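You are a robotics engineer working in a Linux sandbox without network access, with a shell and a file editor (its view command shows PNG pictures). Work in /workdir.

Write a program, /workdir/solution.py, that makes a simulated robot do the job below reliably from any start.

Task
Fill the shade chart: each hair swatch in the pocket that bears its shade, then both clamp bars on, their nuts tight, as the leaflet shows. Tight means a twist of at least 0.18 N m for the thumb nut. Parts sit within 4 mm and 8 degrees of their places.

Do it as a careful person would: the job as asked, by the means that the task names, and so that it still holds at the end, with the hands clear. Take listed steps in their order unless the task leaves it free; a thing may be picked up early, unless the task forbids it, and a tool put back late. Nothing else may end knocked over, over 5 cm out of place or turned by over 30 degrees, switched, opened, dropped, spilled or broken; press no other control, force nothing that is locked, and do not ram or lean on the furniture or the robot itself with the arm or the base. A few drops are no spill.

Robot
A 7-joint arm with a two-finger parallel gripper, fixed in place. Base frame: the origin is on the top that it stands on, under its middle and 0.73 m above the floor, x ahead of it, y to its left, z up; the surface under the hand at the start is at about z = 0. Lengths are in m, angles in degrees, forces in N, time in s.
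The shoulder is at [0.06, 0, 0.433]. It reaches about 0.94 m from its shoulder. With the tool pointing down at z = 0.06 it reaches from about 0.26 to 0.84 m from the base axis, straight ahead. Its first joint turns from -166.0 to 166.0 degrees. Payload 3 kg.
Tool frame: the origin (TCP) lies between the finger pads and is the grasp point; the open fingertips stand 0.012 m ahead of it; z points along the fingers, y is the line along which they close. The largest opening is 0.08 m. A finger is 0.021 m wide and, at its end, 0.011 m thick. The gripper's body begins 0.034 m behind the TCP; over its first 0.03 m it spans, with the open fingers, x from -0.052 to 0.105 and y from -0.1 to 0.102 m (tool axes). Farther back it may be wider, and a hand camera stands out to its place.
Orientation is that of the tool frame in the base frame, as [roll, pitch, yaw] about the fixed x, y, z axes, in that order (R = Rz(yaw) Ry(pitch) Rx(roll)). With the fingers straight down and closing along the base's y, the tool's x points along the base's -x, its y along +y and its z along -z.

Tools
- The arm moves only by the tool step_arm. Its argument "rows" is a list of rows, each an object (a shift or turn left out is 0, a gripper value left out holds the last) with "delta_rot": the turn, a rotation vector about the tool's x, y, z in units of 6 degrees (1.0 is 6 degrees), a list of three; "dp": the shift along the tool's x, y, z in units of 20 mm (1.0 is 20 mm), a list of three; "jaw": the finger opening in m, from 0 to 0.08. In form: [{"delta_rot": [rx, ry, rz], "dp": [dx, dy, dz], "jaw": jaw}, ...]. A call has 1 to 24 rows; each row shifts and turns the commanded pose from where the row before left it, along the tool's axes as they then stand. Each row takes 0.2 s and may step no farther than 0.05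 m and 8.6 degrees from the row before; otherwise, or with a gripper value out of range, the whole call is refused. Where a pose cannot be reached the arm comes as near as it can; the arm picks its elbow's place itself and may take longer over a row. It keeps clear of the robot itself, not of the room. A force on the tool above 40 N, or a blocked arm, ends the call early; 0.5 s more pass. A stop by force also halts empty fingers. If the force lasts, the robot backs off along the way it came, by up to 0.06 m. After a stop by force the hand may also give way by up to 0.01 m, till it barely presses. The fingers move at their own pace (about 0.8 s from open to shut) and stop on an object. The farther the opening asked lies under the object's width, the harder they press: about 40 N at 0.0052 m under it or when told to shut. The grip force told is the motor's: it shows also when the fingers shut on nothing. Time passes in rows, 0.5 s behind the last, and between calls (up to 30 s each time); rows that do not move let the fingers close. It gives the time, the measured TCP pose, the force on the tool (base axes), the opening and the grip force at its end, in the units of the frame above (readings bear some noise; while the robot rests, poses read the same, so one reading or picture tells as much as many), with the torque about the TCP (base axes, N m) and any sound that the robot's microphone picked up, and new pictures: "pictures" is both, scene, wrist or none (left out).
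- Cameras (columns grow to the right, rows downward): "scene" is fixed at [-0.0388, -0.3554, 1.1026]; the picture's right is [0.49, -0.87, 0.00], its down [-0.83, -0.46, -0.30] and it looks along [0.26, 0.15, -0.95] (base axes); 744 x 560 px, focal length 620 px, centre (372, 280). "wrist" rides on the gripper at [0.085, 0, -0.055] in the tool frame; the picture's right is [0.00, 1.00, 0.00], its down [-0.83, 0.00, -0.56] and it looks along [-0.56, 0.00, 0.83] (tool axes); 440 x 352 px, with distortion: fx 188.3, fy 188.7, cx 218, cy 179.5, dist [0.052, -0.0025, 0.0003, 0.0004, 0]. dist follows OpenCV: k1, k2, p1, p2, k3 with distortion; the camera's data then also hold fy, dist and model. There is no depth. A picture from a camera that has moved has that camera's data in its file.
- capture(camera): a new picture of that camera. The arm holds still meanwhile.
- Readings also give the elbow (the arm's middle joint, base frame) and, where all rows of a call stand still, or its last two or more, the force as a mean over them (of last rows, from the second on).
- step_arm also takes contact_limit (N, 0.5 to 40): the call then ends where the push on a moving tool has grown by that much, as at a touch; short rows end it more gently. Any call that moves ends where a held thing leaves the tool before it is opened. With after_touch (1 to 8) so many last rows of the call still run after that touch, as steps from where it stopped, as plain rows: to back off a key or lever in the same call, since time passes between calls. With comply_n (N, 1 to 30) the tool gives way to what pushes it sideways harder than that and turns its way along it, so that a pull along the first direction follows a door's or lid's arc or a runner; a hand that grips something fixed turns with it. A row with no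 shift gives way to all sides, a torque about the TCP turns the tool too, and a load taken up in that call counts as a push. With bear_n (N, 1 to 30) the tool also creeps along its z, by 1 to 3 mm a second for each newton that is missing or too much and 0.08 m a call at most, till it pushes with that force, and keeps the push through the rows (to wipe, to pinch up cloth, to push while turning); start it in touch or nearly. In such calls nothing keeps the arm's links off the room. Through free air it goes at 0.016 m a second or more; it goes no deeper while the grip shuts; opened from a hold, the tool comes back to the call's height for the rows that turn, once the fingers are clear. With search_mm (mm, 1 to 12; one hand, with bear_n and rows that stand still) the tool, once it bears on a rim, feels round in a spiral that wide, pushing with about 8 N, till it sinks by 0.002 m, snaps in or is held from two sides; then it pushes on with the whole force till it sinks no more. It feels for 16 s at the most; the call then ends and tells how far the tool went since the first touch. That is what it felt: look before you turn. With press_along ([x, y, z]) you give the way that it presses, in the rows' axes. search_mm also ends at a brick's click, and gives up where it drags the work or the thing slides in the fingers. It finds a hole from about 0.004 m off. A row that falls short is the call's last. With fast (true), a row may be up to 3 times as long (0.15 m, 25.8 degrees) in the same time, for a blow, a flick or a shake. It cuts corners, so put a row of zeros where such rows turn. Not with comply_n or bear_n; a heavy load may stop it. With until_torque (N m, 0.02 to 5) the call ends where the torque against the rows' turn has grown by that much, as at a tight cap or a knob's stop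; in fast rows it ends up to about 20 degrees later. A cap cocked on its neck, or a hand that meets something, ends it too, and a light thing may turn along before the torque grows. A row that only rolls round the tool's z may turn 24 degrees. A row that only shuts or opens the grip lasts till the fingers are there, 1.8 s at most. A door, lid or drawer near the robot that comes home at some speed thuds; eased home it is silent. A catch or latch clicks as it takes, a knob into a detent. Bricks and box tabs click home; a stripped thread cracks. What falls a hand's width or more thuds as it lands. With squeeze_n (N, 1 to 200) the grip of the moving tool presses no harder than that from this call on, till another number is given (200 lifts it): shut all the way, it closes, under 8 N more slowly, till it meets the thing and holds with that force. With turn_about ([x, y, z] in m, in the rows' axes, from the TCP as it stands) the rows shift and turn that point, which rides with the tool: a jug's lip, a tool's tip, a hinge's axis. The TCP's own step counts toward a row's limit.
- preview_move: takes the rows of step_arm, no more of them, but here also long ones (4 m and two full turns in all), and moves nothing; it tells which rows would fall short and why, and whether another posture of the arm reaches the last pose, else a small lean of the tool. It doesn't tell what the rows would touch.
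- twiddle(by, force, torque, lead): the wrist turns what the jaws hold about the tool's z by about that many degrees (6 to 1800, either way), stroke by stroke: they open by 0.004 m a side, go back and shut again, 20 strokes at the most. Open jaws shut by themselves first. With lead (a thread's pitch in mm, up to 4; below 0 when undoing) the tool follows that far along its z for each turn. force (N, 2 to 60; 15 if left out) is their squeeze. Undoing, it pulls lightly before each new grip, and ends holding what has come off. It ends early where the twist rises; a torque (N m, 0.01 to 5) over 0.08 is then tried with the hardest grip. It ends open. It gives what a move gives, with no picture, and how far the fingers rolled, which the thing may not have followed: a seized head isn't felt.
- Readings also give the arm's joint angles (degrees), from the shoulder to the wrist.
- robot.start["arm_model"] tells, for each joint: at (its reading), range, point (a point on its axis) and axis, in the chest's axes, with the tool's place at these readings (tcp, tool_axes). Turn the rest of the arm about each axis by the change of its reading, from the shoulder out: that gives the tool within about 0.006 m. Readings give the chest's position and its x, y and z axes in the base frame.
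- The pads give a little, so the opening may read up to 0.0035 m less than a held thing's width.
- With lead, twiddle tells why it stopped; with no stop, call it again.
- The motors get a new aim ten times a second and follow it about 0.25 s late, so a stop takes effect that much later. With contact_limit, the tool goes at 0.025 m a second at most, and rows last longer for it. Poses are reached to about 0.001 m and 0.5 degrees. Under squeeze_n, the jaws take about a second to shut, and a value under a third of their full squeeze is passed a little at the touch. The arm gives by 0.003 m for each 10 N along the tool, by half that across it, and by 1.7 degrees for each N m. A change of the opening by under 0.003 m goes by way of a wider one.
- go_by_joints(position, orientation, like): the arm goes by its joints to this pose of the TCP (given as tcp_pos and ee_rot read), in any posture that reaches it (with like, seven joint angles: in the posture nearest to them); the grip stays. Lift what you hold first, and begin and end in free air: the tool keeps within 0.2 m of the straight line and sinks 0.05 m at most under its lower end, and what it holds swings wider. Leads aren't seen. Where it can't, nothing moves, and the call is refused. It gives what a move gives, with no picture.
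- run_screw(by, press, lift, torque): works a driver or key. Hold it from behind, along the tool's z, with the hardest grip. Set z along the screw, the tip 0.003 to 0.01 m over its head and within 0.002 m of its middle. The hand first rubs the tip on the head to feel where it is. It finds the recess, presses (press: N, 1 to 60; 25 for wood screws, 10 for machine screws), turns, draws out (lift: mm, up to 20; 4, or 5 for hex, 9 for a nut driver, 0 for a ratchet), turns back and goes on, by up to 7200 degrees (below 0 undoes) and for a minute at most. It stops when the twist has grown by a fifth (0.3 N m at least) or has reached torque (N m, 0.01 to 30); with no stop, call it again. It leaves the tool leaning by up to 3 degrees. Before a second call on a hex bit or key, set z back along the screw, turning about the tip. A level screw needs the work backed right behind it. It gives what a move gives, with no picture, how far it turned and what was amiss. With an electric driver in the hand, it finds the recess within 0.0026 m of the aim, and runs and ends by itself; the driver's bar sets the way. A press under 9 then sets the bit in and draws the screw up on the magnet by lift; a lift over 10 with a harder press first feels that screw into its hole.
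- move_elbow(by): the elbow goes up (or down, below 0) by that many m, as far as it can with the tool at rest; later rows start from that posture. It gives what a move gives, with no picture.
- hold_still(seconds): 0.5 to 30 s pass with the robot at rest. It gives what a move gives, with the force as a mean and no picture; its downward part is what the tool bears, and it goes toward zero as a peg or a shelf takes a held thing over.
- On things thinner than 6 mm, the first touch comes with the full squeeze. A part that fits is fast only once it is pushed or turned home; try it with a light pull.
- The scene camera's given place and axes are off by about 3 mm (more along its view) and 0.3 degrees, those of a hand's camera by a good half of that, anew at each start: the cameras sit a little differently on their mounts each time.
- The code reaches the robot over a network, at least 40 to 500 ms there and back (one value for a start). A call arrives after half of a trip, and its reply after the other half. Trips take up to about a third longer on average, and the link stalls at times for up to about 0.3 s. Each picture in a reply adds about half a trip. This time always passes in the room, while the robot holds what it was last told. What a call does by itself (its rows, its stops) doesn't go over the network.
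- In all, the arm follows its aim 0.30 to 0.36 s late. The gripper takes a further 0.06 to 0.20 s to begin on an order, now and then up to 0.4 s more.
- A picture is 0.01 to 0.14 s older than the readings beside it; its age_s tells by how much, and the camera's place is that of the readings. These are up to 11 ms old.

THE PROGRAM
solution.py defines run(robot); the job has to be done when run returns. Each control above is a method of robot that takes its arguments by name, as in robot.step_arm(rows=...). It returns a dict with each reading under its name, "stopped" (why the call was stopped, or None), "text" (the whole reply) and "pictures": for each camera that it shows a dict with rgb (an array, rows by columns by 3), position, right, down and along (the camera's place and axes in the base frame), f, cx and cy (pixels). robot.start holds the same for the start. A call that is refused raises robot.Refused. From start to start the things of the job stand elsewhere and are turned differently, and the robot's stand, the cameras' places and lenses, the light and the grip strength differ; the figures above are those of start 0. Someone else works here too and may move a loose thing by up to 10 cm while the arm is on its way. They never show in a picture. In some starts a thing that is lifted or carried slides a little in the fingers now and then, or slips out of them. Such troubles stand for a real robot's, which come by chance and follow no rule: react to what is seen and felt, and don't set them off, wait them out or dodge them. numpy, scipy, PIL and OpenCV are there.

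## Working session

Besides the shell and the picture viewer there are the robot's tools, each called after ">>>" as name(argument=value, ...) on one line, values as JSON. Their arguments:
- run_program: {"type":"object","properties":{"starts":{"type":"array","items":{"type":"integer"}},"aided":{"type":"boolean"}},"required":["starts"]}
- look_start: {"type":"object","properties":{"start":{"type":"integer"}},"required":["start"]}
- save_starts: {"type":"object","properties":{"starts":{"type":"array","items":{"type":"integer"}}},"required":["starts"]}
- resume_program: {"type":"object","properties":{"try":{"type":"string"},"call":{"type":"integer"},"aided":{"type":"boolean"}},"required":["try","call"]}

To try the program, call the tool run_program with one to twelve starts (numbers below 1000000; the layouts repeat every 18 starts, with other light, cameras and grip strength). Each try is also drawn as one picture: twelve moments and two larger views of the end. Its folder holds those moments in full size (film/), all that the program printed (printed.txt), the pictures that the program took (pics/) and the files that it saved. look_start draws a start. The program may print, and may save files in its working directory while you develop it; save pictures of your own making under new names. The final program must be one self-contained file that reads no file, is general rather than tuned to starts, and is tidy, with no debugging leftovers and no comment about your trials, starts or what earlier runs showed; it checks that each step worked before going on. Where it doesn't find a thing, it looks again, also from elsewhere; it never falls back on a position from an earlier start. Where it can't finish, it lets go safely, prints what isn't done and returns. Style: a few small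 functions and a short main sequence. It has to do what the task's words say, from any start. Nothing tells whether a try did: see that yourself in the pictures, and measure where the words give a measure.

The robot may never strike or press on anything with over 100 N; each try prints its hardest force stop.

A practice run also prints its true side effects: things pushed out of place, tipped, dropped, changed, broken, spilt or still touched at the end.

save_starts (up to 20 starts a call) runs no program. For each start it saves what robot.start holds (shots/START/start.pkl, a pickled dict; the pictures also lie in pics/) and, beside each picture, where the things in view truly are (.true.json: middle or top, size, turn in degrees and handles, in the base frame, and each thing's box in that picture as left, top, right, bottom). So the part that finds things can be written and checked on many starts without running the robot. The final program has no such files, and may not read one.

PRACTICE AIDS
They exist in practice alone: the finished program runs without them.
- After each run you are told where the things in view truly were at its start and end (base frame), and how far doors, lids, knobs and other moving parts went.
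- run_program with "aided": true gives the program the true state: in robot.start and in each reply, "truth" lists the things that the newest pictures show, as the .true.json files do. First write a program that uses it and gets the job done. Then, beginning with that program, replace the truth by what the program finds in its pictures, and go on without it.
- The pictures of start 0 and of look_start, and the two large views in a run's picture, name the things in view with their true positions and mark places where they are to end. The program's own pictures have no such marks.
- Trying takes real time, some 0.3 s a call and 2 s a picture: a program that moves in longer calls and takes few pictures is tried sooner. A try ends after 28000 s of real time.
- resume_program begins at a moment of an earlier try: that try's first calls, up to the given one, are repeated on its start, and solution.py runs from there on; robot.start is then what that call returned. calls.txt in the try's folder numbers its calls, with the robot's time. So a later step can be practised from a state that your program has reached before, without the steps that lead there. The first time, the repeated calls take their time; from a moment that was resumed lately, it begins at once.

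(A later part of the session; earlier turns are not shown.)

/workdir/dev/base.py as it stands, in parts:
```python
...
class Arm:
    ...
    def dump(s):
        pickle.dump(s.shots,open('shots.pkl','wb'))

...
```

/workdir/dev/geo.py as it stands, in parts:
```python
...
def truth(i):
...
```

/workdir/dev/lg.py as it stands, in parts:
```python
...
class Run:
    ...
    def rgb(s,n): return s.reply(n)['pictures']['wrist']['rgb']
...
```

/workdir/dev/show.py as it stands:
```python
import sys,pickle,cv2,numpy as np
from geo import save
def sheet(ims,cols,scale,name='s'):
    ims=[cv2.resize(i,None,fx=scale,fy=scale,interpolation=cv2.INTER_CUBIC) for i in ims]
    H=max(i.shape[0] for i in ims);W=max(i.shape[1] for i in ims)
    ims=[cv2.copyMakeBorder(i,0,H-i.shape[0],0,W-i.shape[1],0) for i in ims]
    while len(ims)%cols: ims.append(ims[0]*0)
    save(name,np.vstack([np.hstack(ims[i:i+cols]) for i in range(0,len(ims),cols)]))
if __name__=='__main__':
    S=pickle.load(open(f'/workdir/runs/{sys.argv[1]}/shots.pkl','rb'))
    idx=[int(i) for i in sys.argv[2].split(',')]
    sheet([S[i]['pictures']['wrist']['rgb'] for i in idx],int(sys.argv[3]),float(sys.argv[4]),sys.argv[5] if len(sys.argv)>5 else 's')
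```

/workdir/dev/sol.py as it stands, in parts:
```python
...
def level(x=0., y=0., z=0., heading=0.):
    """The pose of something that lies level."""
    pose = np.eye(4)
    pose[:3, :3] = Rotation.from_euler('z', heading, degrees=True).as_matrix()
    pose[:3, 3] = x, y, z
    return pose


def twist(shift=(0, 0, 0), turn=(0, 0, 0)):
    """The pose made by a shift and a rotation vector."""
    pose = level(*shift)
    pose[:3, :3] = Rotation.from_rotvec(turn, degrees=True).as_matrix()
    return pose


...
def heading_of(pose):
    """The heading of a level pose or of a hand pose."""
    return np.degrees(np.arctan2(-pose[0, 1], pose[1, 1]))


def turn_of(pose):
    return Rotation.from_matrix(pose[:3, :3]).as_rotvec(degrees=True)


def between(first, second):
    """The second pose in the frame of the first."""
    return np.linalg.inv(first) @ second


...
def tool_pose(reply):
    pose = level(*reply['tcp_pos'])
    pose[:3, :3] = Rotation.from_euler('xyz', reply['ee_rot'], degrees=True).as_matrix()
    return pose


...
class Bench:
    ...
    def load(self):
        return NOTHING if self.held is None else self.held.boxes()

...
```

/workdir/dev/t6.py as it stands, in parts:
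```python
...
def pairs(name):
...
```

View /workdir/runs/016_start1/film.png

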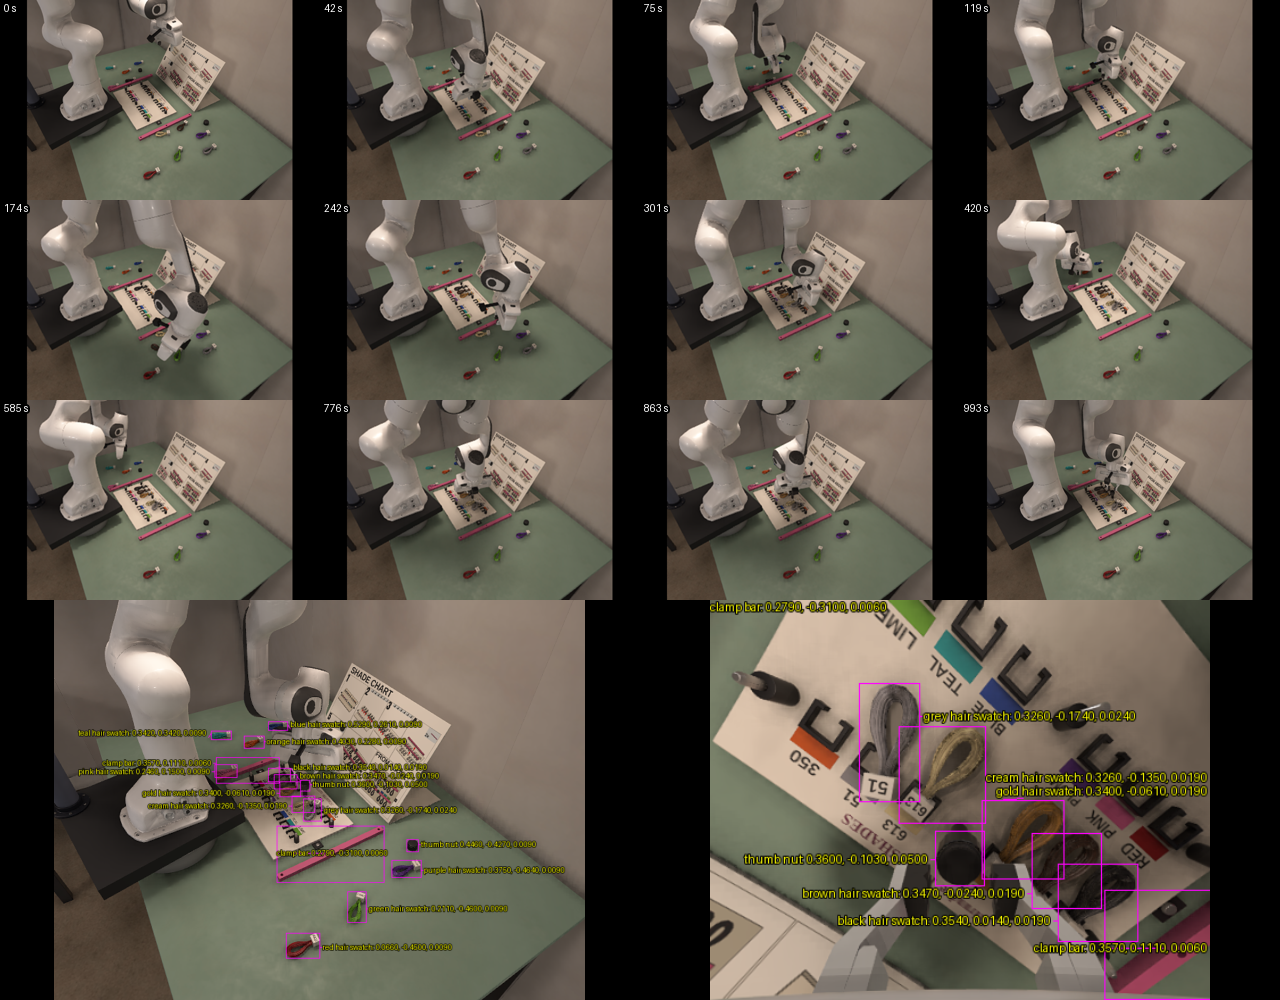

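```bash
cd /workdir/dev; cat > t7.py <<'EOF'
from sol import *
from lg import Run
R=Run('/workdir/runs/016_start1')
seat=[p for p in R.bench['filled'] if p['name']=='far nut'][0]['pose']
aim=None
for n,name,k,r in R.log:
    if n<27 or n>86 or name!='step_arm': continue
    P=tool_pose(r)
    if aim is not None and not r['stopped']:
        for row in k['rows']: aim=aim@twist(np.array(row.get('dp',[0,0,0]))*.02,np.array(row.get('delta_rot',[0,0,0]))*6)
    else: aim=P
    e=between(aim,P)
    print(n,r['clock'],len(k['rows']),[x for x in k if x!='rows'],'err',(P[:3,3]-aim[:3,3])*1e3,turn_of(e),r['wrist_force'],r['finger_gap'],np.round(r['joint angles']),[x for x in r if x not in R.by[1][3] and x not in R.by[2][3]])
EOF
python t7.py | cut -c1-220; python -c "
from lg import Run
R=Run('/workdir/runs/016_start1');print(R.by[73][3]['text']);print(R.by[72][3]['text'])"
```

```text
27 763.8 10 ['contact_limit'] err [0. 0. 0.] [-0. -0. -0.] [-0.2, -0.9, -0.5] 0.026 [-21.  27.   2. 153.   4.  20.   2.] ['stopped in row 6']
28 769.7 4 ['bear_n', 'search_mm', 'press_along'] err [0. 0. 0.] [0. 0. 0.] [-0.5, 0.9, 0.6] 0.026 [-21.  28.   2. 152.   4.  20.   2.] ['the tool went since the first touch', 'stopped in row 4']
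30 773.4 12 ['until_torque'] err [ 0.21 -0.8   0.5 ] [-0.19 -0.   -0.03] [0.9, -2.0, 11.3] 0.026 [-67.  40.  44. 153.  71.  -7.  14.] []
31 775.4 2 [] err [ 0.11 -0.8   0.5 ] [-0.19  0.2   0.25] [0.0, -0.1, -0.8] 0.034 [-67.  40.  44. 153.  71.  -7.  15.] []
32 778.5 10 ['fast'] err [-1.13  0.23  0.2 ] [ 0.15 -0.1  -0.13] [0.1, 0.1, 0.3] 0.034 [ 19.  35. -34. 154. -58.   0. -18.] []
33 780.6 2 ['squeeze_n', 'pictures'] err [ 0.37 -0.57  0.3 ] [ 0.18 -0.1   0.06] [3.8, -0.3, -0.2] 0.0263 [ 19.  35. -34. 154. -58.   1. -18.] []
34 786.4 23 ['until_torque'] err [ 0.01 -1.4   0.2 ] [-0.09 -0.3  -0.03] [2.4, -3.4, 0.2] 0.0263 [-68.  42.  44. 154.  66.  -9.  18.] []
35 788.4 2 [] err [ 0.01 -1.4   0.1 ] [-0.12 -0.2   0.06] [0.6, -0.1, 0.6] 0.0345 [-68.  42.  44. 154.  66.  -9.  18.] []
36 791.4 10 ['fast'] err [-1.73  0.03  0.2 ] [ 0.08 -0.2  -0.22] [-1.1, 0.6, 0.3] 0.0345 [ 18.  35. -34. 154. -60.   1. -16.] []
37 793.5 2 ['squeeze_n'] err [ 0.37 -0.57  0.1 ] [ 0.11  0.1  -0.03] [5.7, -3.0, -0.6] 0.0263 [ 18.  35. -33. 154. -60.   2. -17.] []
38 799.1 23 ['until_torque'] err [-0.09 -1.1   0.2 ] [ 0.05 -0.3  -0.13] [3.4, -0.8, -0.3] 0.0262 [-68.  41.  44. 154.  64.  -9.  20.] []
39 800.7 2 [] err [-1.59  0.3   0.2 ] [ 0.05 -0.3  -0.13] [-0.2, -0.1, 0.1] 0.0344 [-68.  42.  44. 154.  64.  -9.  20.] []
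40 803.8 10 ['fast'] err [-1.83 -0.37  0.  ] [-0.05  0.2  -0.13] [0.4, -0.3, 0.7] 0.0344 [ 19.  35. -34. 154. -57.   1. -18.] []
41 806.0 2 ['squeeze_n'] err [ 0.17 -1.27  0.1 ] [ 0.21  0.1  -0.03] [6.7, -2.4, -0.1] 0.0265 [ 19.  35. -34. 154. -57.   1. -18.] []
42 811.6 23 ['until_torque'] err [ 0.21 -0.5   0.2 ] [ 0.15 -0.1  -0.41] [6.3, 3.4, -0.4] 0.0263 [-67.  41.  43. 153.  66.  -8.  18.] []
43 813.6 2 [] err [ 0.31 -0.6   0.2 ] [ 0.15 -0.1  -0.41] [0.5, 0.1, 0.0] 0.0342 [-67.  41.  44. 153.  66.  -8.  18.] []
44 816.6 10 ['fast'] err [-2.83 -0.77  0.6 ] [ 0.05  0.3  -0.41] [0.2, 0.0, -0.1] 0.0342 [ 18.  35. -34. 154. -61.   2. -16.] []
45 818.8 2 ['squeeze_n'] err [-0.13 -1.37  0.6 ] [-0.09  0.3  -0.31] [5.5, -2.6, 0.3] 0.026 [ 17.  34. -33. 154. -60.   2. -17.] []
46 824.3 23 ['until_torque'] err [0.71 0.5  0.6 ] [ 0.32 -0.   -0.88] [11.8, 4.5, 3.6] 0.0247 [-67.  41.  43. 154.  63.  -8.  21.] []
47 826.3 2 [] err [0.81 0.4  0.6 ] [ 0.32 -0.   -0.88] [0.4, -0.1, 0.1] 0.0338 [-67.  41.  43. 154.  63.  -8.  21.] []
48 829.2 10 ['fast'] err [-2.63 -1.07  0.  ] [-0.35  0.1  -0.41] [-0.2, 0.3, -0.4] 0.0338 [ 16.  34. -32. 154. -62.   3. -16.] []
49 831.4 2 ['squeeze_n', 'pictures'] err [-0.13 -1.47  0.3 ] [-0.15 -0.   -0.13] [6.9, -2.3, -0.1] 0.0247 [ 16.  34. -32. 153. -62.   2. -15.] []
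50 837.2 23 ['until_torque'] err [ 0.11 -1.    0.3 ] [ 0.25 -0.3  -0.69] [10.2, 2.1, 2.1] 0.0248 [-67.  41.  43. 154.  62.  -8.  22.] []
51 839.2 2 [] err [ 0.11 -0.9   0.2 ] [ 0.35 -0.2  -0.69] [-0.2, -0.4, -0.8] 0.0339 [-67.  40.  43. 154.  62.  -8.  22.] []
52 842.1 10 ['fast'] err [-3.63 -0.97  0.  ] [-0.08  0.4  -0.6 ] [0.2, 0.0, 0.2] 0.0339 [ 16.  34. -32. 154. -64.   3. -14.] []
53 844.3 2 ['squeeze_n'] err [-0.53 -2.27  0.5 ] [-0.09  0.1  -0.31] [8.0, -5.4, 0.2] 0.0247 [ 15.  34. -32. 153. -63.   3. -14.] []
54 849.9 23 ['until_torque'] err [ 0.31 -0.3   0.7 ] [ 0.28 -0.1  -0.78] [13.0, 4.2, 0.5] 0.0248 [-67.  41.  43. 155.  60.  -8.  23.] []
55 851.9 2 [] err [ 0.31 -0.3   0.7 ] [ 0.38 -0.1  -0.78] [-0.2, 0.4, 1.0] 0.0337 [-67.  40.  43. 155.  60.  -8.  23.] []
56 855.0 10 ['fast'] err [-4.03 -2.07  0.1 ] [-0.28  0.5  -0.59] [0.3, -0.8, 1.7] 0.0338 [ 15.  34. -32. 154. -64.   3. -14.] []
57 857.2 2 ['squeeze_n'] err [-0.93 -3.07  0.4 ] [-0.05  0.2  -0.13] [8.8, -5.9, 0.1] 0.0261 [ 15.  34. -31. 153. -64.   3. -14.] []
58 862.8 23 ['until_torque'] err [-0.39 -1.6   0.3 ] [ 0.38 -0.6  -0.5 ] [12.7, 2.0, 0.6] 0.0249 [-66.  40.  42. 155.  60.  -8.  24.] []
59 865.2 2 [] err [-0.29 -1.6   0.2 ] [ 0.38 -0.6  -0.5 ] [-0.9, -0.6, -0.8] 0.0339 [-66.  40.  42. 155.  60.  -8.  24.] []
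60 868.3 10 ['fast'] err [-4.03 -1.87  0.7 ] [-0.11  0.3  -0.78] [0.6, -1.2, 0.2] 0.034 [ 17.  34. -33. 154. -61.   2. -16.] []
61 870.5 2 ['squeeze_n'] err [-1.03 -2.97  0.8 ] [-0.12  0.4  -0.22] [11.6, -4.6, 1.0] 0.0257 [ 17.  34. -33. 154. -60.   2. -16.] []
62 876.0 23 ['until_torque'] err [ 0.21 -0.5   0.5 ] [ 0.42 -0.3  -0.88] [14.4, 5.1, 1.9] 0.0247 [-66.  40.  43. 154.  64.  -7.  20.] []
63 878.0 2 [] err [ 0.21 -0.5   0.5 ] [ 0.52 -0.3  -0.88] [0.2, -0.5, -0.4] 0.0338 [-66.  40.  43. 154.  64.  -7.  20.] []
64 881.1 10 ['fast'] err [-4.43 -2.77  0.8 ] [ 0.06  0.6  -0.97] [1.4, -1.5, -0.1] 0.0341 [ 17.  34. -33. 154. -64.   2. -14.] []
65 883.4 2 ['squeeze_n', 'pictures'] err [-1.03 -3.27  0.8 ] [-0.11  0.6  -0.78] [11.9, -4.8, 0.6] 0.0265 [ 15.  34. -32. 153. -63.   3. -15.] []
66 889.2 23 ['until_torque'] err [-0.19 -1.7   0.4 ] [ 0.31 -0.8  -1.16] [14.8, 4.4, 2.4] 0.0248 [-67.  40.  43. 155.  60.  -8.  23.] []
67 891.2 2 [] err [-0.09 -1.8   0.4 ] [ 0.38 -0.8  -1.35] [-0.2, -0.3, -0.7] 0.0337 [-66.  40.  43. 155.  61.  -8.  23.] []
68 894.2 10 ['fast'] err [-5.33 -2.77  0.3 ] [-0.28  0.6  -0.59] [2.3, -2.8, 0.9] 0.0337 [ 15.  34. -32. 153. -65.   3. -13.] []
69 896.7 2 ['squeeze_n'] err [-1.23 -3.57  0.8 ] [-0.05  0.5  -0.69] [10.6, -5.6, 1.2] 0.0247 [ 14.  34. -31. 153. -64.   4. -14.] []
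70 902.3 23 ['until_torque'] err [-0.39 -1.8   0.3 ] [ 0.25 -0.4  -0.97] [16.3, 2.7, 0.1] 0.0249 [-67.  40.  43. 155.  59.  -8.  24.] []
71 904.7 2 [] err [-0.29 -1.9   0.3 ] [ 0.35 -0.5  -0.97] [1.0, -0.1, -0.4] 0.0339 [-67.  40.  43. 155.  59.  -8.  24.] []
72 907.7 10 ['fast'] err [-5.53 -2.97  1.3 ] [-0.31  0.7  -1.06] [2.8, -2.6, 0.3] 0.0344 [ 14.  33. -31. 153. -67.   4. -12.] []
73 913.9 2 ['squeeze_n'] err [-1.83 -4.17  0.5 ] [-0.01  0.5  -0.78] [15.0, -5.6, -4.0] 0.0257 [ 14.  34. -31. 153. -67.   4. -12.] []
74 919.5 23 ['until_torque'] err [-0.99 -3.1   0.6 ] [ 0.35 -0.6  -1.26] [17.0, 1.8, 2.2] 0.0249 [-67.  40.  42. 155.  57.  -8.  25.] []
75 922.1 2 [] err [-0.89 -3.2   0.5 ] [ 0.45 -0.6  -1.54] [0.5, 0.2, -0.6] 0.0341 [-67.  40.  42. 155.  57.  -8.  25.] []
76 925.1 10 ['fast'] err [-5.73 -3.97  1.  ] [-0.31  0.8  -1.06] [3.5, -3.7, 0.3] 0.0341 [ 13.  33. -30. 153. -67.   5. -12.] []
77 931.3 2 ['squeeze_n'] err [-2.53 -5.27  1.2 ] [-0.08  0.6  -0.88] [12.8, -8.2, 0.2] 0.0262 [ 13.  33. -30. 153. -67.   4. -12.] []
78 936.8 23 ['until_torque'] err [-1.19 -4.    0.6 ] [ 0.41 -0.9  -1.16] [16.3, 0.8, 5.0] 0.0251 [-67.  40.  42. 155.  57.  -8.  26.] []
79 939.3 2 [] err [-1.29 -4.5   0.3 ] [ 0.54 -1.01 -1.54] [0.4, 0.3, 0.3] 0.034 [-66.  40.  42. 155.  57.  -8.  26.] []
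80 942.3 10 ['fast'] err [-5.93 -4.67  0.9 ] [-0.14  0.8  -1.25] [5.2, -4.7, -0.5] 0.0346 [ 13.  33. -30. 153. -68.   5. -12.] []
81 948.5 2 ['squeeze_n', 'pictures'] err [-2.33 -5.07  1.  ] [ 0.09  0.6  -1.06] [13.7, -7.8, -0.9] 0.0278 [ 13.  33. -30. 153. -68.   4. -12.] []
82 952.7 23 ['until_torque'] err [0. 0. 0.] [-0.  0. -0.] [3.4, 1.6, 0.5] 0.0251 [-28.  29.   7. 153.  10.  18.  12.] ['stopped in row 15']
83 954.3 2 [] err [-0.7 -0.5  0.2] [ 0.1  0.  -0. ] [-0.1, 0.5, -0.2] 0.034 [-28.  29.   7. 153.  10.  18.  12.] []
84 958.0 14 [] err [-1.33  0.93  0.5 ] [-0.09 -0.1  -0.03] [0.1, -0.1, -0.3] 0.034 [ 15.  34. -31. 153. -64.   3. -13.] []
85 959.6 2 ['squeeze_n', 'pictures'] err [0.77 0.13 0.7 ] [ 0.01 -0.1   0.25] [4.0, -1.6, 0.0] 0.0256 [ 15.  34. -31. 153. -64.   3. -13.] []
86 965.6 24 ['until_torque'] err [ 1.27 -0.43  0.7 ] [ 0.1  -0.2   0.01] [3.6, 0.4, -0.9] 0.0256 [ -4.  29. -12. 153. -35.  14. -11.] []
clock: 913.9
tcp_pos: [0.3577, -0.1066, 0.0612]
ee_rot: [179.9, -20.4, -114.2]
wrist_force: [15.0, -5.6, -4.0]
mean force: [13.13, -6.39, -2.74]
ft_torque: [0.0, -0.05, -0.05]
finger_gap: 0.0257
gripper_force: 8.3
joint angles: [13.5, 33.6, -30.6, 152.8, -66.6, 3.9, -12.4]
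elbow: [0.2967, 0.0129, 0.6569]
joints allow a turn about the tool's z of: [240.0, -200.0]
chest position: [0.0, 0.0001, 0.433]
chest axes: [[1.0, 0.0, 0.0], [0.0, 1.0, 0.0], [0.0, 0.0, 1.0]]
stops so far: 11, the hardest at 40 N
clock: 907.7
tcp_pos: [0.354, -0.1054, 0.062]
ee_rot: [179.5, -20.6, -113.9]
wrist_force: [2.8, -2.6, 0.3]
ft_torque: [-0.01, -0.06, -0.02]
finger_gap: 0.0344
gripper_force: 1.9
joint angles: [13.7, 33.3, -30.6, 153.2, -66.7, 4.3, -12.4]
elbow: [0.2974, 0.0149, 0.6581]
joints allow a turn about the tool's z of: [240.0, -200.0]
chest position: [0.0, 0.0001, 0.433]
chest axes: [[1.0, 0.0, 0.0], [0.0, 1.0, 0.0], [0.0, 0.0, 1.0]]
stops so far: 11, the hardest at 40 N
```

```bash
cd /workdir/dev; cat > t7.py <<'EOF'
from sol import *
from lg import Run
R=Run('/workdir/runs/016_start1')
def test(f,label):
  aim=None;E=[]
  for n,name,k,r in R.log:
    if n<28 or n>81 or name!='step_arm': continue
    P=tool_pose(r)
    if aim is not None and not r['stopped']:
        for row in k['rows']: aim=f(aim,np.array(row.get('dp',[0,0,0])),np.array(row.get('delta_rot',[0,0,0])),k)
    else: aim=P
    if 'fast' in k: E.append([*(P[:3,3]-aim[:3,3])*1e3,*turn_of(between(aim,P))])
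  print(label);print(np.array(E)[::3])
test(lambda a,d,w,k:a@twist(d*.02,w*6),'exact')
for nd in (2,3): test(lambda a,d,w,k:a@twist(d.round(nd)*.02,w.round(nd)*6),f'round {nd}')
def q(nd,na):
    def f(a,d,w,k):
        b=a@twist(d*.02,w*6); e=Rotation.from_matrix(b[:3,:3]).as_euler('xyz',degrees=True).round(na)
        c=level(*b[:3,3].round(nd)); c[:3,:3]=Rotation.from_euler('xyz',e,degrees=True).as_matrix(); return c
    return f
for nd,na in ((4,1),(4,2),(5,1),(5,2),(3,1)): test(q(nd,na),f'pose {nd} {na}')
EOF
python t7.py | cut -c1-220
```

```text
exact
[[-1.13  0.23  0.2   0.15 -0.1  -0.13]
 [-2.83 -0.77  0.6   0.05  0.3  -0.41]
 [-4.03 -2.07  0.1  -0.28  0.5  -0.59]
 [-5.33 -2.77  0.3  -0.28  0.6  -0.59]
 [-5.93 -4.67  0.9  -0.14  0.8  -1.25]]
round 2
[[ -1.9   -0.57   0.18   0.03  -0.18  -0.66]
 [ -4.68  -6.57   0.63  -0.78  -1.    -2.31]
 [ -7.06 -12.84   0.31  -1.81  -2.01  -3.86]
 [ -9.62 -18.49   0.81  -2.52  -3.12  -5.23]
 [-11.58 -25.31   1.83  -3.05  -4.16  -7.25]]
round 3
[[-1.14  0.16  0.14  0.14 -0.11 -0.08]
 [-2.44 -0.83  0.38 -0.11  0.36 -0.22]
 [-3.25 -2.12 -0.28 -0.59  0.62 -0.26]
 [-4.15 -2.81 -0.23 -0.75  0.79 -0.11]
 [-4.36 -4.7   0.21 -0.76  1.06 -0.62]]
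pose 4 1
[[-1.    0.2   0.2   0.13 -0.1  -0.09]
 [-2.1  -0.9   0.6  -0.58  0.3   1.31]
 [-2.5  -2.5   0.1  -1.53  0.5   2.82]
 [-2.9  -3.5   0.3  -2.16  0.6   4.51]
 [-3.1  -5.1   0.9  -2.65  0.79  5.54]]
pose 4 2
[[-1.    0.2   0.2   0.14 -0.1  -0.12]
 [-2.1  -0.8   0.6   0.14  0.3  -0.66]
 [-2.7  -2.1   0.1  -0.1   0.5  -1.1 ]
 [-3.4  -2.8   0.3  -0.    0.6  -1.35]
 [-3.4  -4.7   0.9   0.24  0.8  -2.26]]
pose 5 1
[[-1.13  0.21  0.2   0.13 -0.1  -0.09]
 [-2.88 -0.79  0.6  -0.58  0.3   1.31]
 [-4.13 -2.08  0.1  -1.53  0.5   2.82]
 [-5.49 -2.78  0.3  -2.16  0.6   4.51]
 [-6.07 -4.69  0.9  -2.65  0.79  5.54]]
pose 5 2
[[-1.13  0.22  0.2   0.14 -0.1  -0.12]
 [-2.79 -0.79  0.6   0.14  0.3  -0.66]
 [-3.9  -2.07  0.1  -0.1   0.5  -1.1 ]
 [-5.14 -2.74  0.3  -0.    0.6  -1.35]
 [-5.68 -4.62  0.9   0.24  0.8  -2.26]]
pose 3 1
[[-0.6  -1.2  -0.1   0.13 -0.1  -0.09]
 [-2.3  -2.2   0.3  -0.58  0.3   1.31]
 [-3.5  -3.5  -0.2  -1.53  0.5   2.82]
 [-4.8  -4.2   0.   -2.16  0.6   4.51]
 [-5.4  -6.1   0.6  -2.65  0.79  5.54]]
```

```bash
cd /workdir/dev; cat > t7.py <<'EOF'
from sol import *
from lg import Run
R=Run('/workdir/runs/016_start1')
def test(f,label,endf=None):
  aim=None;E=[]
  for n,name,k,r in R.log:
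    if n<28 or n>81 or name!='step_arm': continue
    P=tool_pose(r)
    if aim is not None and not r['stopped']:
        for row in k['rows']: aim=f(aim,np.array(row.get('dp',[0,0,0])),np.array(row.get('delta_rot',[0,0,0])),k)
        if endf: aim=endf(aim)
    else: aim=P
    if 'fast' in k: E.append([*(P[:3,3]-aim[:3,3])*1e3,*turn_of(between(aim,P))])
  E=np.array(E)[:10];s=np.polyfit(np.arange(len(E)),E,1)[0]
  return np.linalg.norm(s*[1,1,1,4,4,4]),label,s
out=[test(lambda a,d,w,k:a@twist(d*.02,w*6),'exact')]
for nd in (3,4,5,9):
  for na in (1,2,3,4,9):
    out.append(test(lambda a,d,w,k:a@twist((d*.02).round(nd),(w*6).round(na)),f'm{nd} deg{na}'))
    out.append(test(lambda a,d,w,k:a@twist((d*.02).round(nd),np.degrees(np.radians(w*6).round(na))),f'm{nd} rad{na}'))
    out.append(test(lambda a,d,w,k:a@twist(d.round(nd)*.02,w.round(na)*6),f'u{nd} u{na}'))
    def q(b):
        e=Rotation.from_matrix(b[:3,:3]).as_euler('xyz',degrees=True).round(na)
        c=level(*b[:3,3].round(nd)); c[:3,:3]=Rotation.from_euler('xyz',e,degrees=True).as_matrix(); return c
    out.append(test(lambda a,d,w,k:q(a@twist(d*.02,w*6)),f'pose {nd} {na}'))
    out.append(test(lambda a,d,w,k:a@twist(d*.02,w*6),f'end {nd} {na}',q))
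out.sort(key=lambda o:o[0])
for o in out[:8]:print(o)
print([o for o in out if o[1]=='exact'])
print(R.by[34][2]['rows'][0],R.by[36][2]['rows'][0],R.by[35][2]['rows'])
EOF
python t7.py | cut -c1-420
```

```text
(np.float64(0.17754938001623874), 'm4 deg2', array([ 0.1 , -0.12,  0.04,  0.  ,  0.01, -0.01]))
(np.float64(0.5029222309294782), 'm4 deg4', array([ 0.11, -0.13,  0.04, -0.03,  0.08, -0.08]))
(np.float64(0.5056781927482983), 'm4 deg9', array([ 0.11, -0.13,  0.04, -0.03,  0.08, -0.08]))
(np.float64(0.50567892799669), 'm4 rad9', array([ 0.11, -0.13,  0.04, -0.03,  0.08, -0.08]))
(np.float64(0.5124577069498145), 'm4 deg3', array([ 0.11, -0.13,  0.04, -0.02,  0.08, -0.09]))
(np.float64(0.5479492045177262), 'm5 deg2', array([-0.42, -0.31,  0.16,  0.  ,  0.01, -0.01]))
(np.float64(0.566318846176858), 'm3 deg2', array([-0.44, -0.35,  0.04,  0.  ,  0.01, -0.01]))
(np.float64(0.5672310672557042), 'm9 deg2', array([-0.44, -0.35,  0.04,  0.  ,  0.01, -0.01]))
[(np.float64(0.7370582313277515), 'exact', array([-0.44, -0.35,  0.04, -0.03,  0.08, -0.08]))]
{'dp': [-0.000387259289394426, 0.006127466203603715, -0.00016157573868788577], 'delta_rot': [-0.4439733263648474, 0.004281154019043841, 1.2264553023304854]} {'dp': [-0.002086478089079885, -0.01390568984357965, -0.0007067589140725278], 'delta_rot': [1.0211386506391504, -0.00984665424380109, -2.82084719536012]} [{'dp': [-1.3877787807814457e-15, 0.0, 3.469446951953614e-16], 'delta_rot': [3.4088460229007764e-16, -2.06357
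```

```bash
cd /workdir/dev; cat > t8.py <<'EOF'
from t6 import *
from show import sheet
R,P=pairs('015_start16')
ims=[]
F=sorted(R.files)
for seat,g,c,d in P: print(seat,g,c,d)
for seat,g,c,d in [P[k] for k in (1,3,7,12)]:
    nxt=[n for n in F if n>c][0]
    for n in (g,c,nxt): ims.append(R.rgb(n)[40:330,70:370].copy())
sheet(ims,6,0.9,'s1')
R=Run('/workdir/runs/016_start1')
sheet([R.rgb(n)[60:300,100:340].copy() for n in (14,21,23,33,85)],5,1.4,'s2')
EOF
python t8.py
```

```text
swatch 1 54 56 -0.7 expected [-0.13 -0.04]
swatch 2 75 77 -0.3 expected [-0.66 -1.66]
swatch 3 94 96 0.4 expected [1.31 0.38]
swatch 4 144 146 -0.3 expected [0.11 0.3 ]
swatch 5 164 166 -0.5 expected [ 0.2  -0.04]
swatch 6 183 185 -0.1 expected [-1.12  0.38]
swatch 7 204 207 -0.5 expected [-0.78 -0.95]
swatch 8 235 237 1.0 expected [0.51 1.53]
swatch 9 252 254 -0.9 expected [-0.24 -0.45]
swatch 10 273 276 0.9 expected [ 1.01 -0.68]
swatch 11 295 298 -0.6 expected [-1.86  1.56]
swatch 12 317 319 -1.0 expected [-1.23 -1.19]
far bar 338 340 -0.4 expected [-0.69  0.34]
```

View /workdir/dev/s1.png

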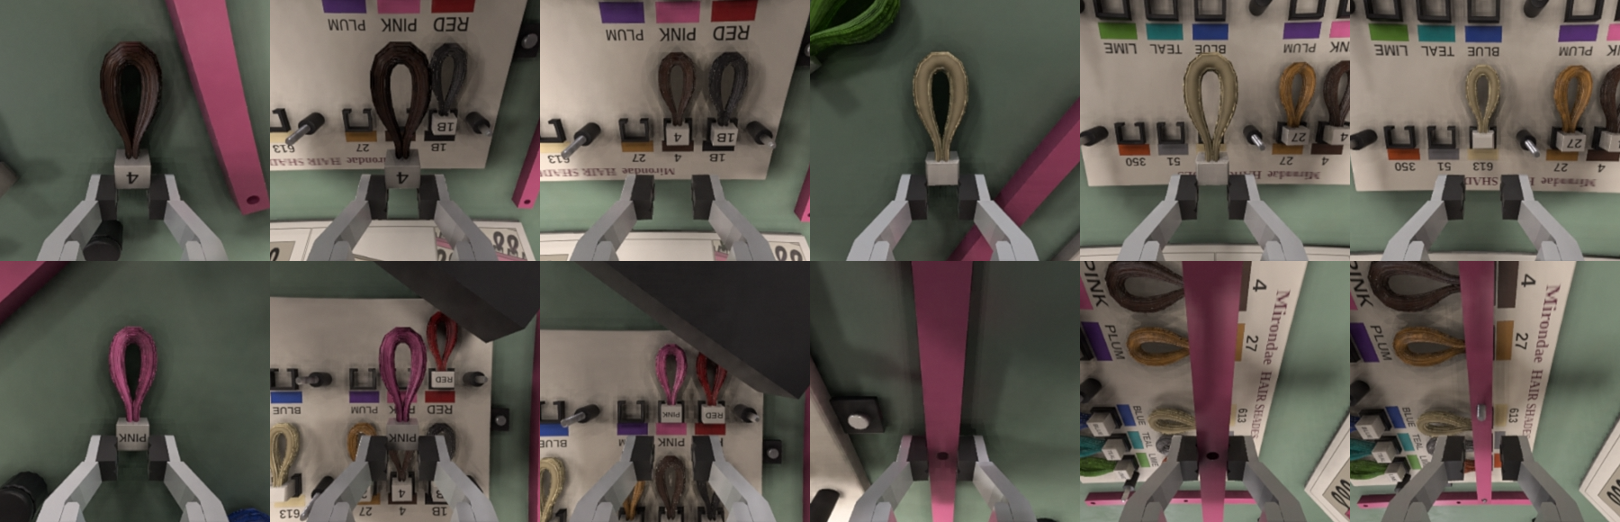

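View /workdir/dev/s2.png

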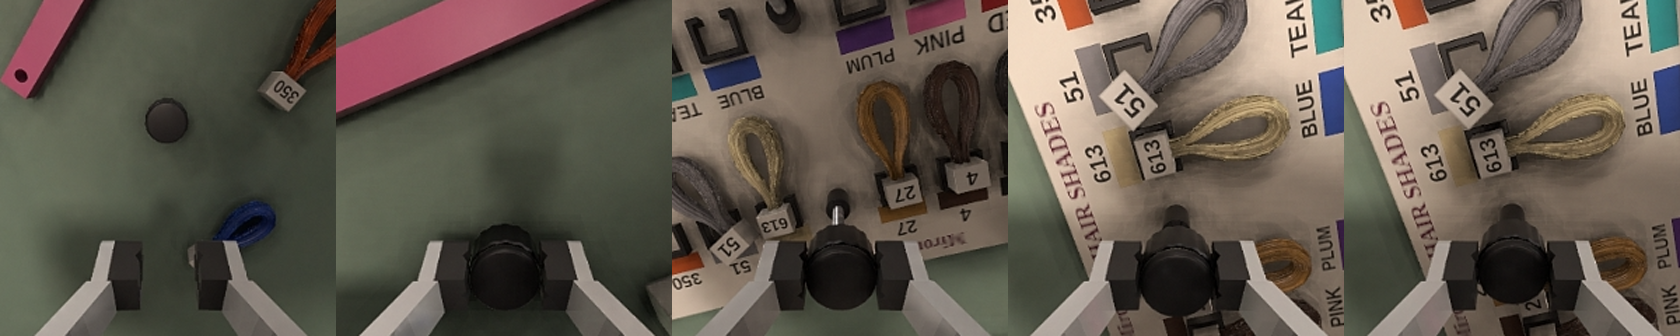

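```bash
cd /workdir/dev; python - <<'EOF'
import pickle,numpy as np
C=pickle.load(open('charts.pkl','rb'));print(type(C)); 
for k in (C if isinstance(C,dict) else range(len(C))):
    c=C[k]; print(k,[np.round(x,3).tolist() if np.size(x)<5 else np.round(np.array(x)[:2,3],3).tolist() if np.shape(x)==(4,4) else type(x) for x in (c if isinstance(c,(tuple,list)) else [c])])
from geo import *
for i in range(18):
    T=truth(i);print(i,len(T),T['leaflet']['centre'],T['leaflet']['yaw'])
EOF
grep -n "left the tool" -B3 -A3 ../runs/015_start{0,8,16}/log.txt | cut -c1-200
```

```text
<class 'dict'>
0 [[0.09600000083446503, 0.1720000058412552], [0.308, -0.092], [0.002, 0.0]]
1 [[0.05999999865889549, 0.17399999499320984], [0.308, -0.092], [-0.001, -0.0]]
2 [[0.08799999952316284, 0.1509999930858612], [0.307, -0.092], [0.002, -0.001]]
3 [[-0.023000000044703484, 0.19300000369548798], [0.308, -0.093], [0.001, -0.002]]
4 [[0.041999999433755875, 0.1679999977350235], [0.307, -0.093], [0.0, -0.002]]
5 [[0.10100000351667404, 0.13099999725818634], [0.307, -0.094], [-0.001, -0.001]]
6 [[0.06300000101327896, 0.15800000727176666], [0.309, -0.023], [0.0, -0.0]]
7 [[0.11599999666213989, 0.13199999928474426], [0.309, -0.093], [0.001, 0.0]]
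8 [[0.07599999755620956, 0.1720000058412552], [0.308, -0.022], [0.0, -0.0]]
9 [[0.07100000232458115, 0.1979999989271164], [0.307, -0.024], [0.0, -0.003]]
10 [[0.08100000023841858, 0.17299999296665192], [0.308, -0.094], [0.0, -0.0]]
11 [[0.09300000220537186, 0.1550000011920929], [0.307, -0.025], [0.0, 0.0]]
12 [[0.14800000190734863, 0.11900000274181366], [0.308, -0.092], [-0.0, 0.0]]
13 [[0.11699999868869781, 0.08799999952316284], [0.308, -0.024], [-0.001, 0.0]]
14 [[0.07900000363588333, 0.15800000727176666], [0.308, -0.023], [0.0, -0.001]]
15 [[0.06800000369548798, 0.16699999570846558], [0.306, -0.095], [0.0, -0.001]]
16 [[0.09300000220537186, 0.1289999932050705], [0.282, 0.153], [0.001, -0.001]]
17 [[0.0989999994635582, 0.12399999797344208], [0.307, -0.091], [-0.0, 0.001]]
0 17 [0.593, -0.145, 0.133] -100.0
1 17 [0.593, -0.145, 0.133] -100.0
2 17 [0.593, -0.145, 0.133] -100.0
3 17 [0.593, -0.145, 0.133] -100.0
4 17 [0.593, -0.145, 0.133] -100.0
5 17 [0.593, -0.145, 0.133] -100.0
6 17 [0.593, -0.075, 0.133] -100.0
7 17 [0.593, -0.145, 0.133] -100.0
8 17 [0.589, -0.072, 0.133] -100.0
9 17 [0.593, -0.075, 0.133] -100.0
10 17 [0.593, -0.145, 0.133] -100.0
11 17 [0.59, -0.069, 0.133] -102.0
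../runs/015_start8/log.txt-166-[ 199  446.8] step swatch 0.1476
../runs/015_start8/log.txt-167-[ 199  446.8] slide -1.1 expected [-0.94 -0.71]
../runs/015_start8/log.txt-168-[ 200  446.8] go 4 21 [ 22.79   0.25   0.09 -33.16  20.7 ]
../runs/015_start8/log.txt:169:[ 201  449.7] SETBACK swatch 7 the arm did not get there: stopped in row 8: the held thing left the tool; the commanded pose is now the measured one
../runs/015_start8/log.txt-170-[ 202  449.7] go 0 16 [-60.     0.47   0.05   0.    20.7 ]
../runs/015_start8/log.txt-171-[ 205  459.1] shade [0.1  0.63 1.01 1.56 2.   1.73]
../runs/015_start8/log.txt-172-[ 205  459.1] shade [0.1  0.63 1.01 1.56 2.   1.73]
--
../runs/015_start16/log.txt-91-[ 113  223.7] step swatch 0.1238
../runs/015_start16/log.txt-92-[ 113  223.7] slide 0.5 expected [ 0.5  -0.74]
../runs/015_start16/log.txt-93-[ 114  223.7] go 4 12 [28.02  0.34  0.09  6.66 19.9 ]
../runs/015_start16/log.txt:94:[ 115  226.2] SETBACK swatch 4 the arm did not get there: stopped in row 8: the held thing left the tool; the commanded pose is now the measured one
../runs/015_start16/log.txt-95-[ 116  226.2] go 0 17 [-20.     0.43   0.04   0.    19.9 ]
../runs/015_start16/log.txt-96-[ 119  235.0] shade [0.1  0.37 0.69 1.04 0.85 1.04 1.01 1.06 0.78]
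../runs/015_start16/log.txt-97-[ 119  235.0] shade [0.1  0.37 0.69 1.04 0.85 1.04 1.01 1.06 0.78]Traceback (most recent call last):
  File "<stdin>", line 7, in <module>
KeyError: 'leaflet'
```

```bash
cd /workdir/dev; python - <<'EOF'
import pickle,numpy as np
from geo import *
from sol import *
C=pickle.load(open('charts.pkl','rb'));L={}
for i in range(18):
    T=truth(i);chart=C[i][1];parts=[]
    for k,t in T.items():
        if 'swatch' in k: parts.append(('swatch',k.split()[0],level(*t['centre'][:2],0,t['yaw']+90)@level(.028)))
        elif 'bar' in k: parts.append(('bar','',level(*t['centre'][:2],0,t['yaw'])))
        elif 'nut' in k: parts.append(('nut','',level(*t['centre'][:2],0,0)))
    lf=T.get('leaflet'); lf=level(*lf['centre'][:2],0,lf['yaw']+90) if lf else chart@level(.289)
    L[i]=(chart,lf,parts); print(i,len(parts),between(chart,lf)[:2,3].round(3),round(heading_of(chart),1),round(heading_of(lf),1))
pickle.dump(L,open('layouts.pkl','wb'))
EOF
for d in ../runs/015_start8 ../runs/015_start16; do grep -n "left the tool" -B12 -A12 $d/log.txt | grep -E "seen|SETB"| cut -c1-150; done
```

```text
0 16 [ 0.29 -0.  ] -10.4 -10.0
1 16 [ 0.29 -0.  ] -10.3 -10.0
2 16 [ 0.29 -0.  ] -10.2 -10.0
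3 16 [ 0.29 -0.  ] -10.3 -10.0
4 16 [0.29 0.  ] -10.4 -10.0
5 16 [0.29 0.  ] -10.3 -10.0
6 16 [ 0.29 -0.  ] -10.0 -10.0
7 16 [ 0.29 -0.  ] -10.2 -10.0
8 16 [0.28 0.  ] -10.3 -10.0
9 16 [0.29 0.  ] -10.7 -10.0
10 16 [0.29 0.  ] -10.3 -10.0
11 16 [0.29 0.01] -10.4 -12.0
12 16 [0.29 0.  ] -10.5 -10.5
13 16 [ 0.29 -0.  ] -10.6 -10.6
14 16 [ 0.29 -0.  ] -10.3 -10.3
15 16 [0.29 0.  ] -10.5 -10.0
16 16 [ 0.29 -0.  ] 34.9 34.9
17 16 [ 0.29 -0.  ] -10.3 -10.0
161-[ 194  438.6] seen swatch [ 287.61 -455.11] 6.625 0.9028 None
169:[ 201  449.7] SETBACK swatch 7 the arm did not get there: stopped in row 8: the held thing left the tool; the commanded pose is now the measured o
176-[ 209  465.5] SETBACK swatch 7 it does not lie where it was seen
86-[ 106  214.2] seen swatch [ 320.15 -137.64] 61.625 0.9199 None
94:[ 115  226.2] SETBACK swatch 4 the arm did not get there: stopped in row 8: the held thing left the tool; the commanded pose is now the measured on
103-[ 123  240.6] SETBACK swatch 4 it does not lie where it was seen
```

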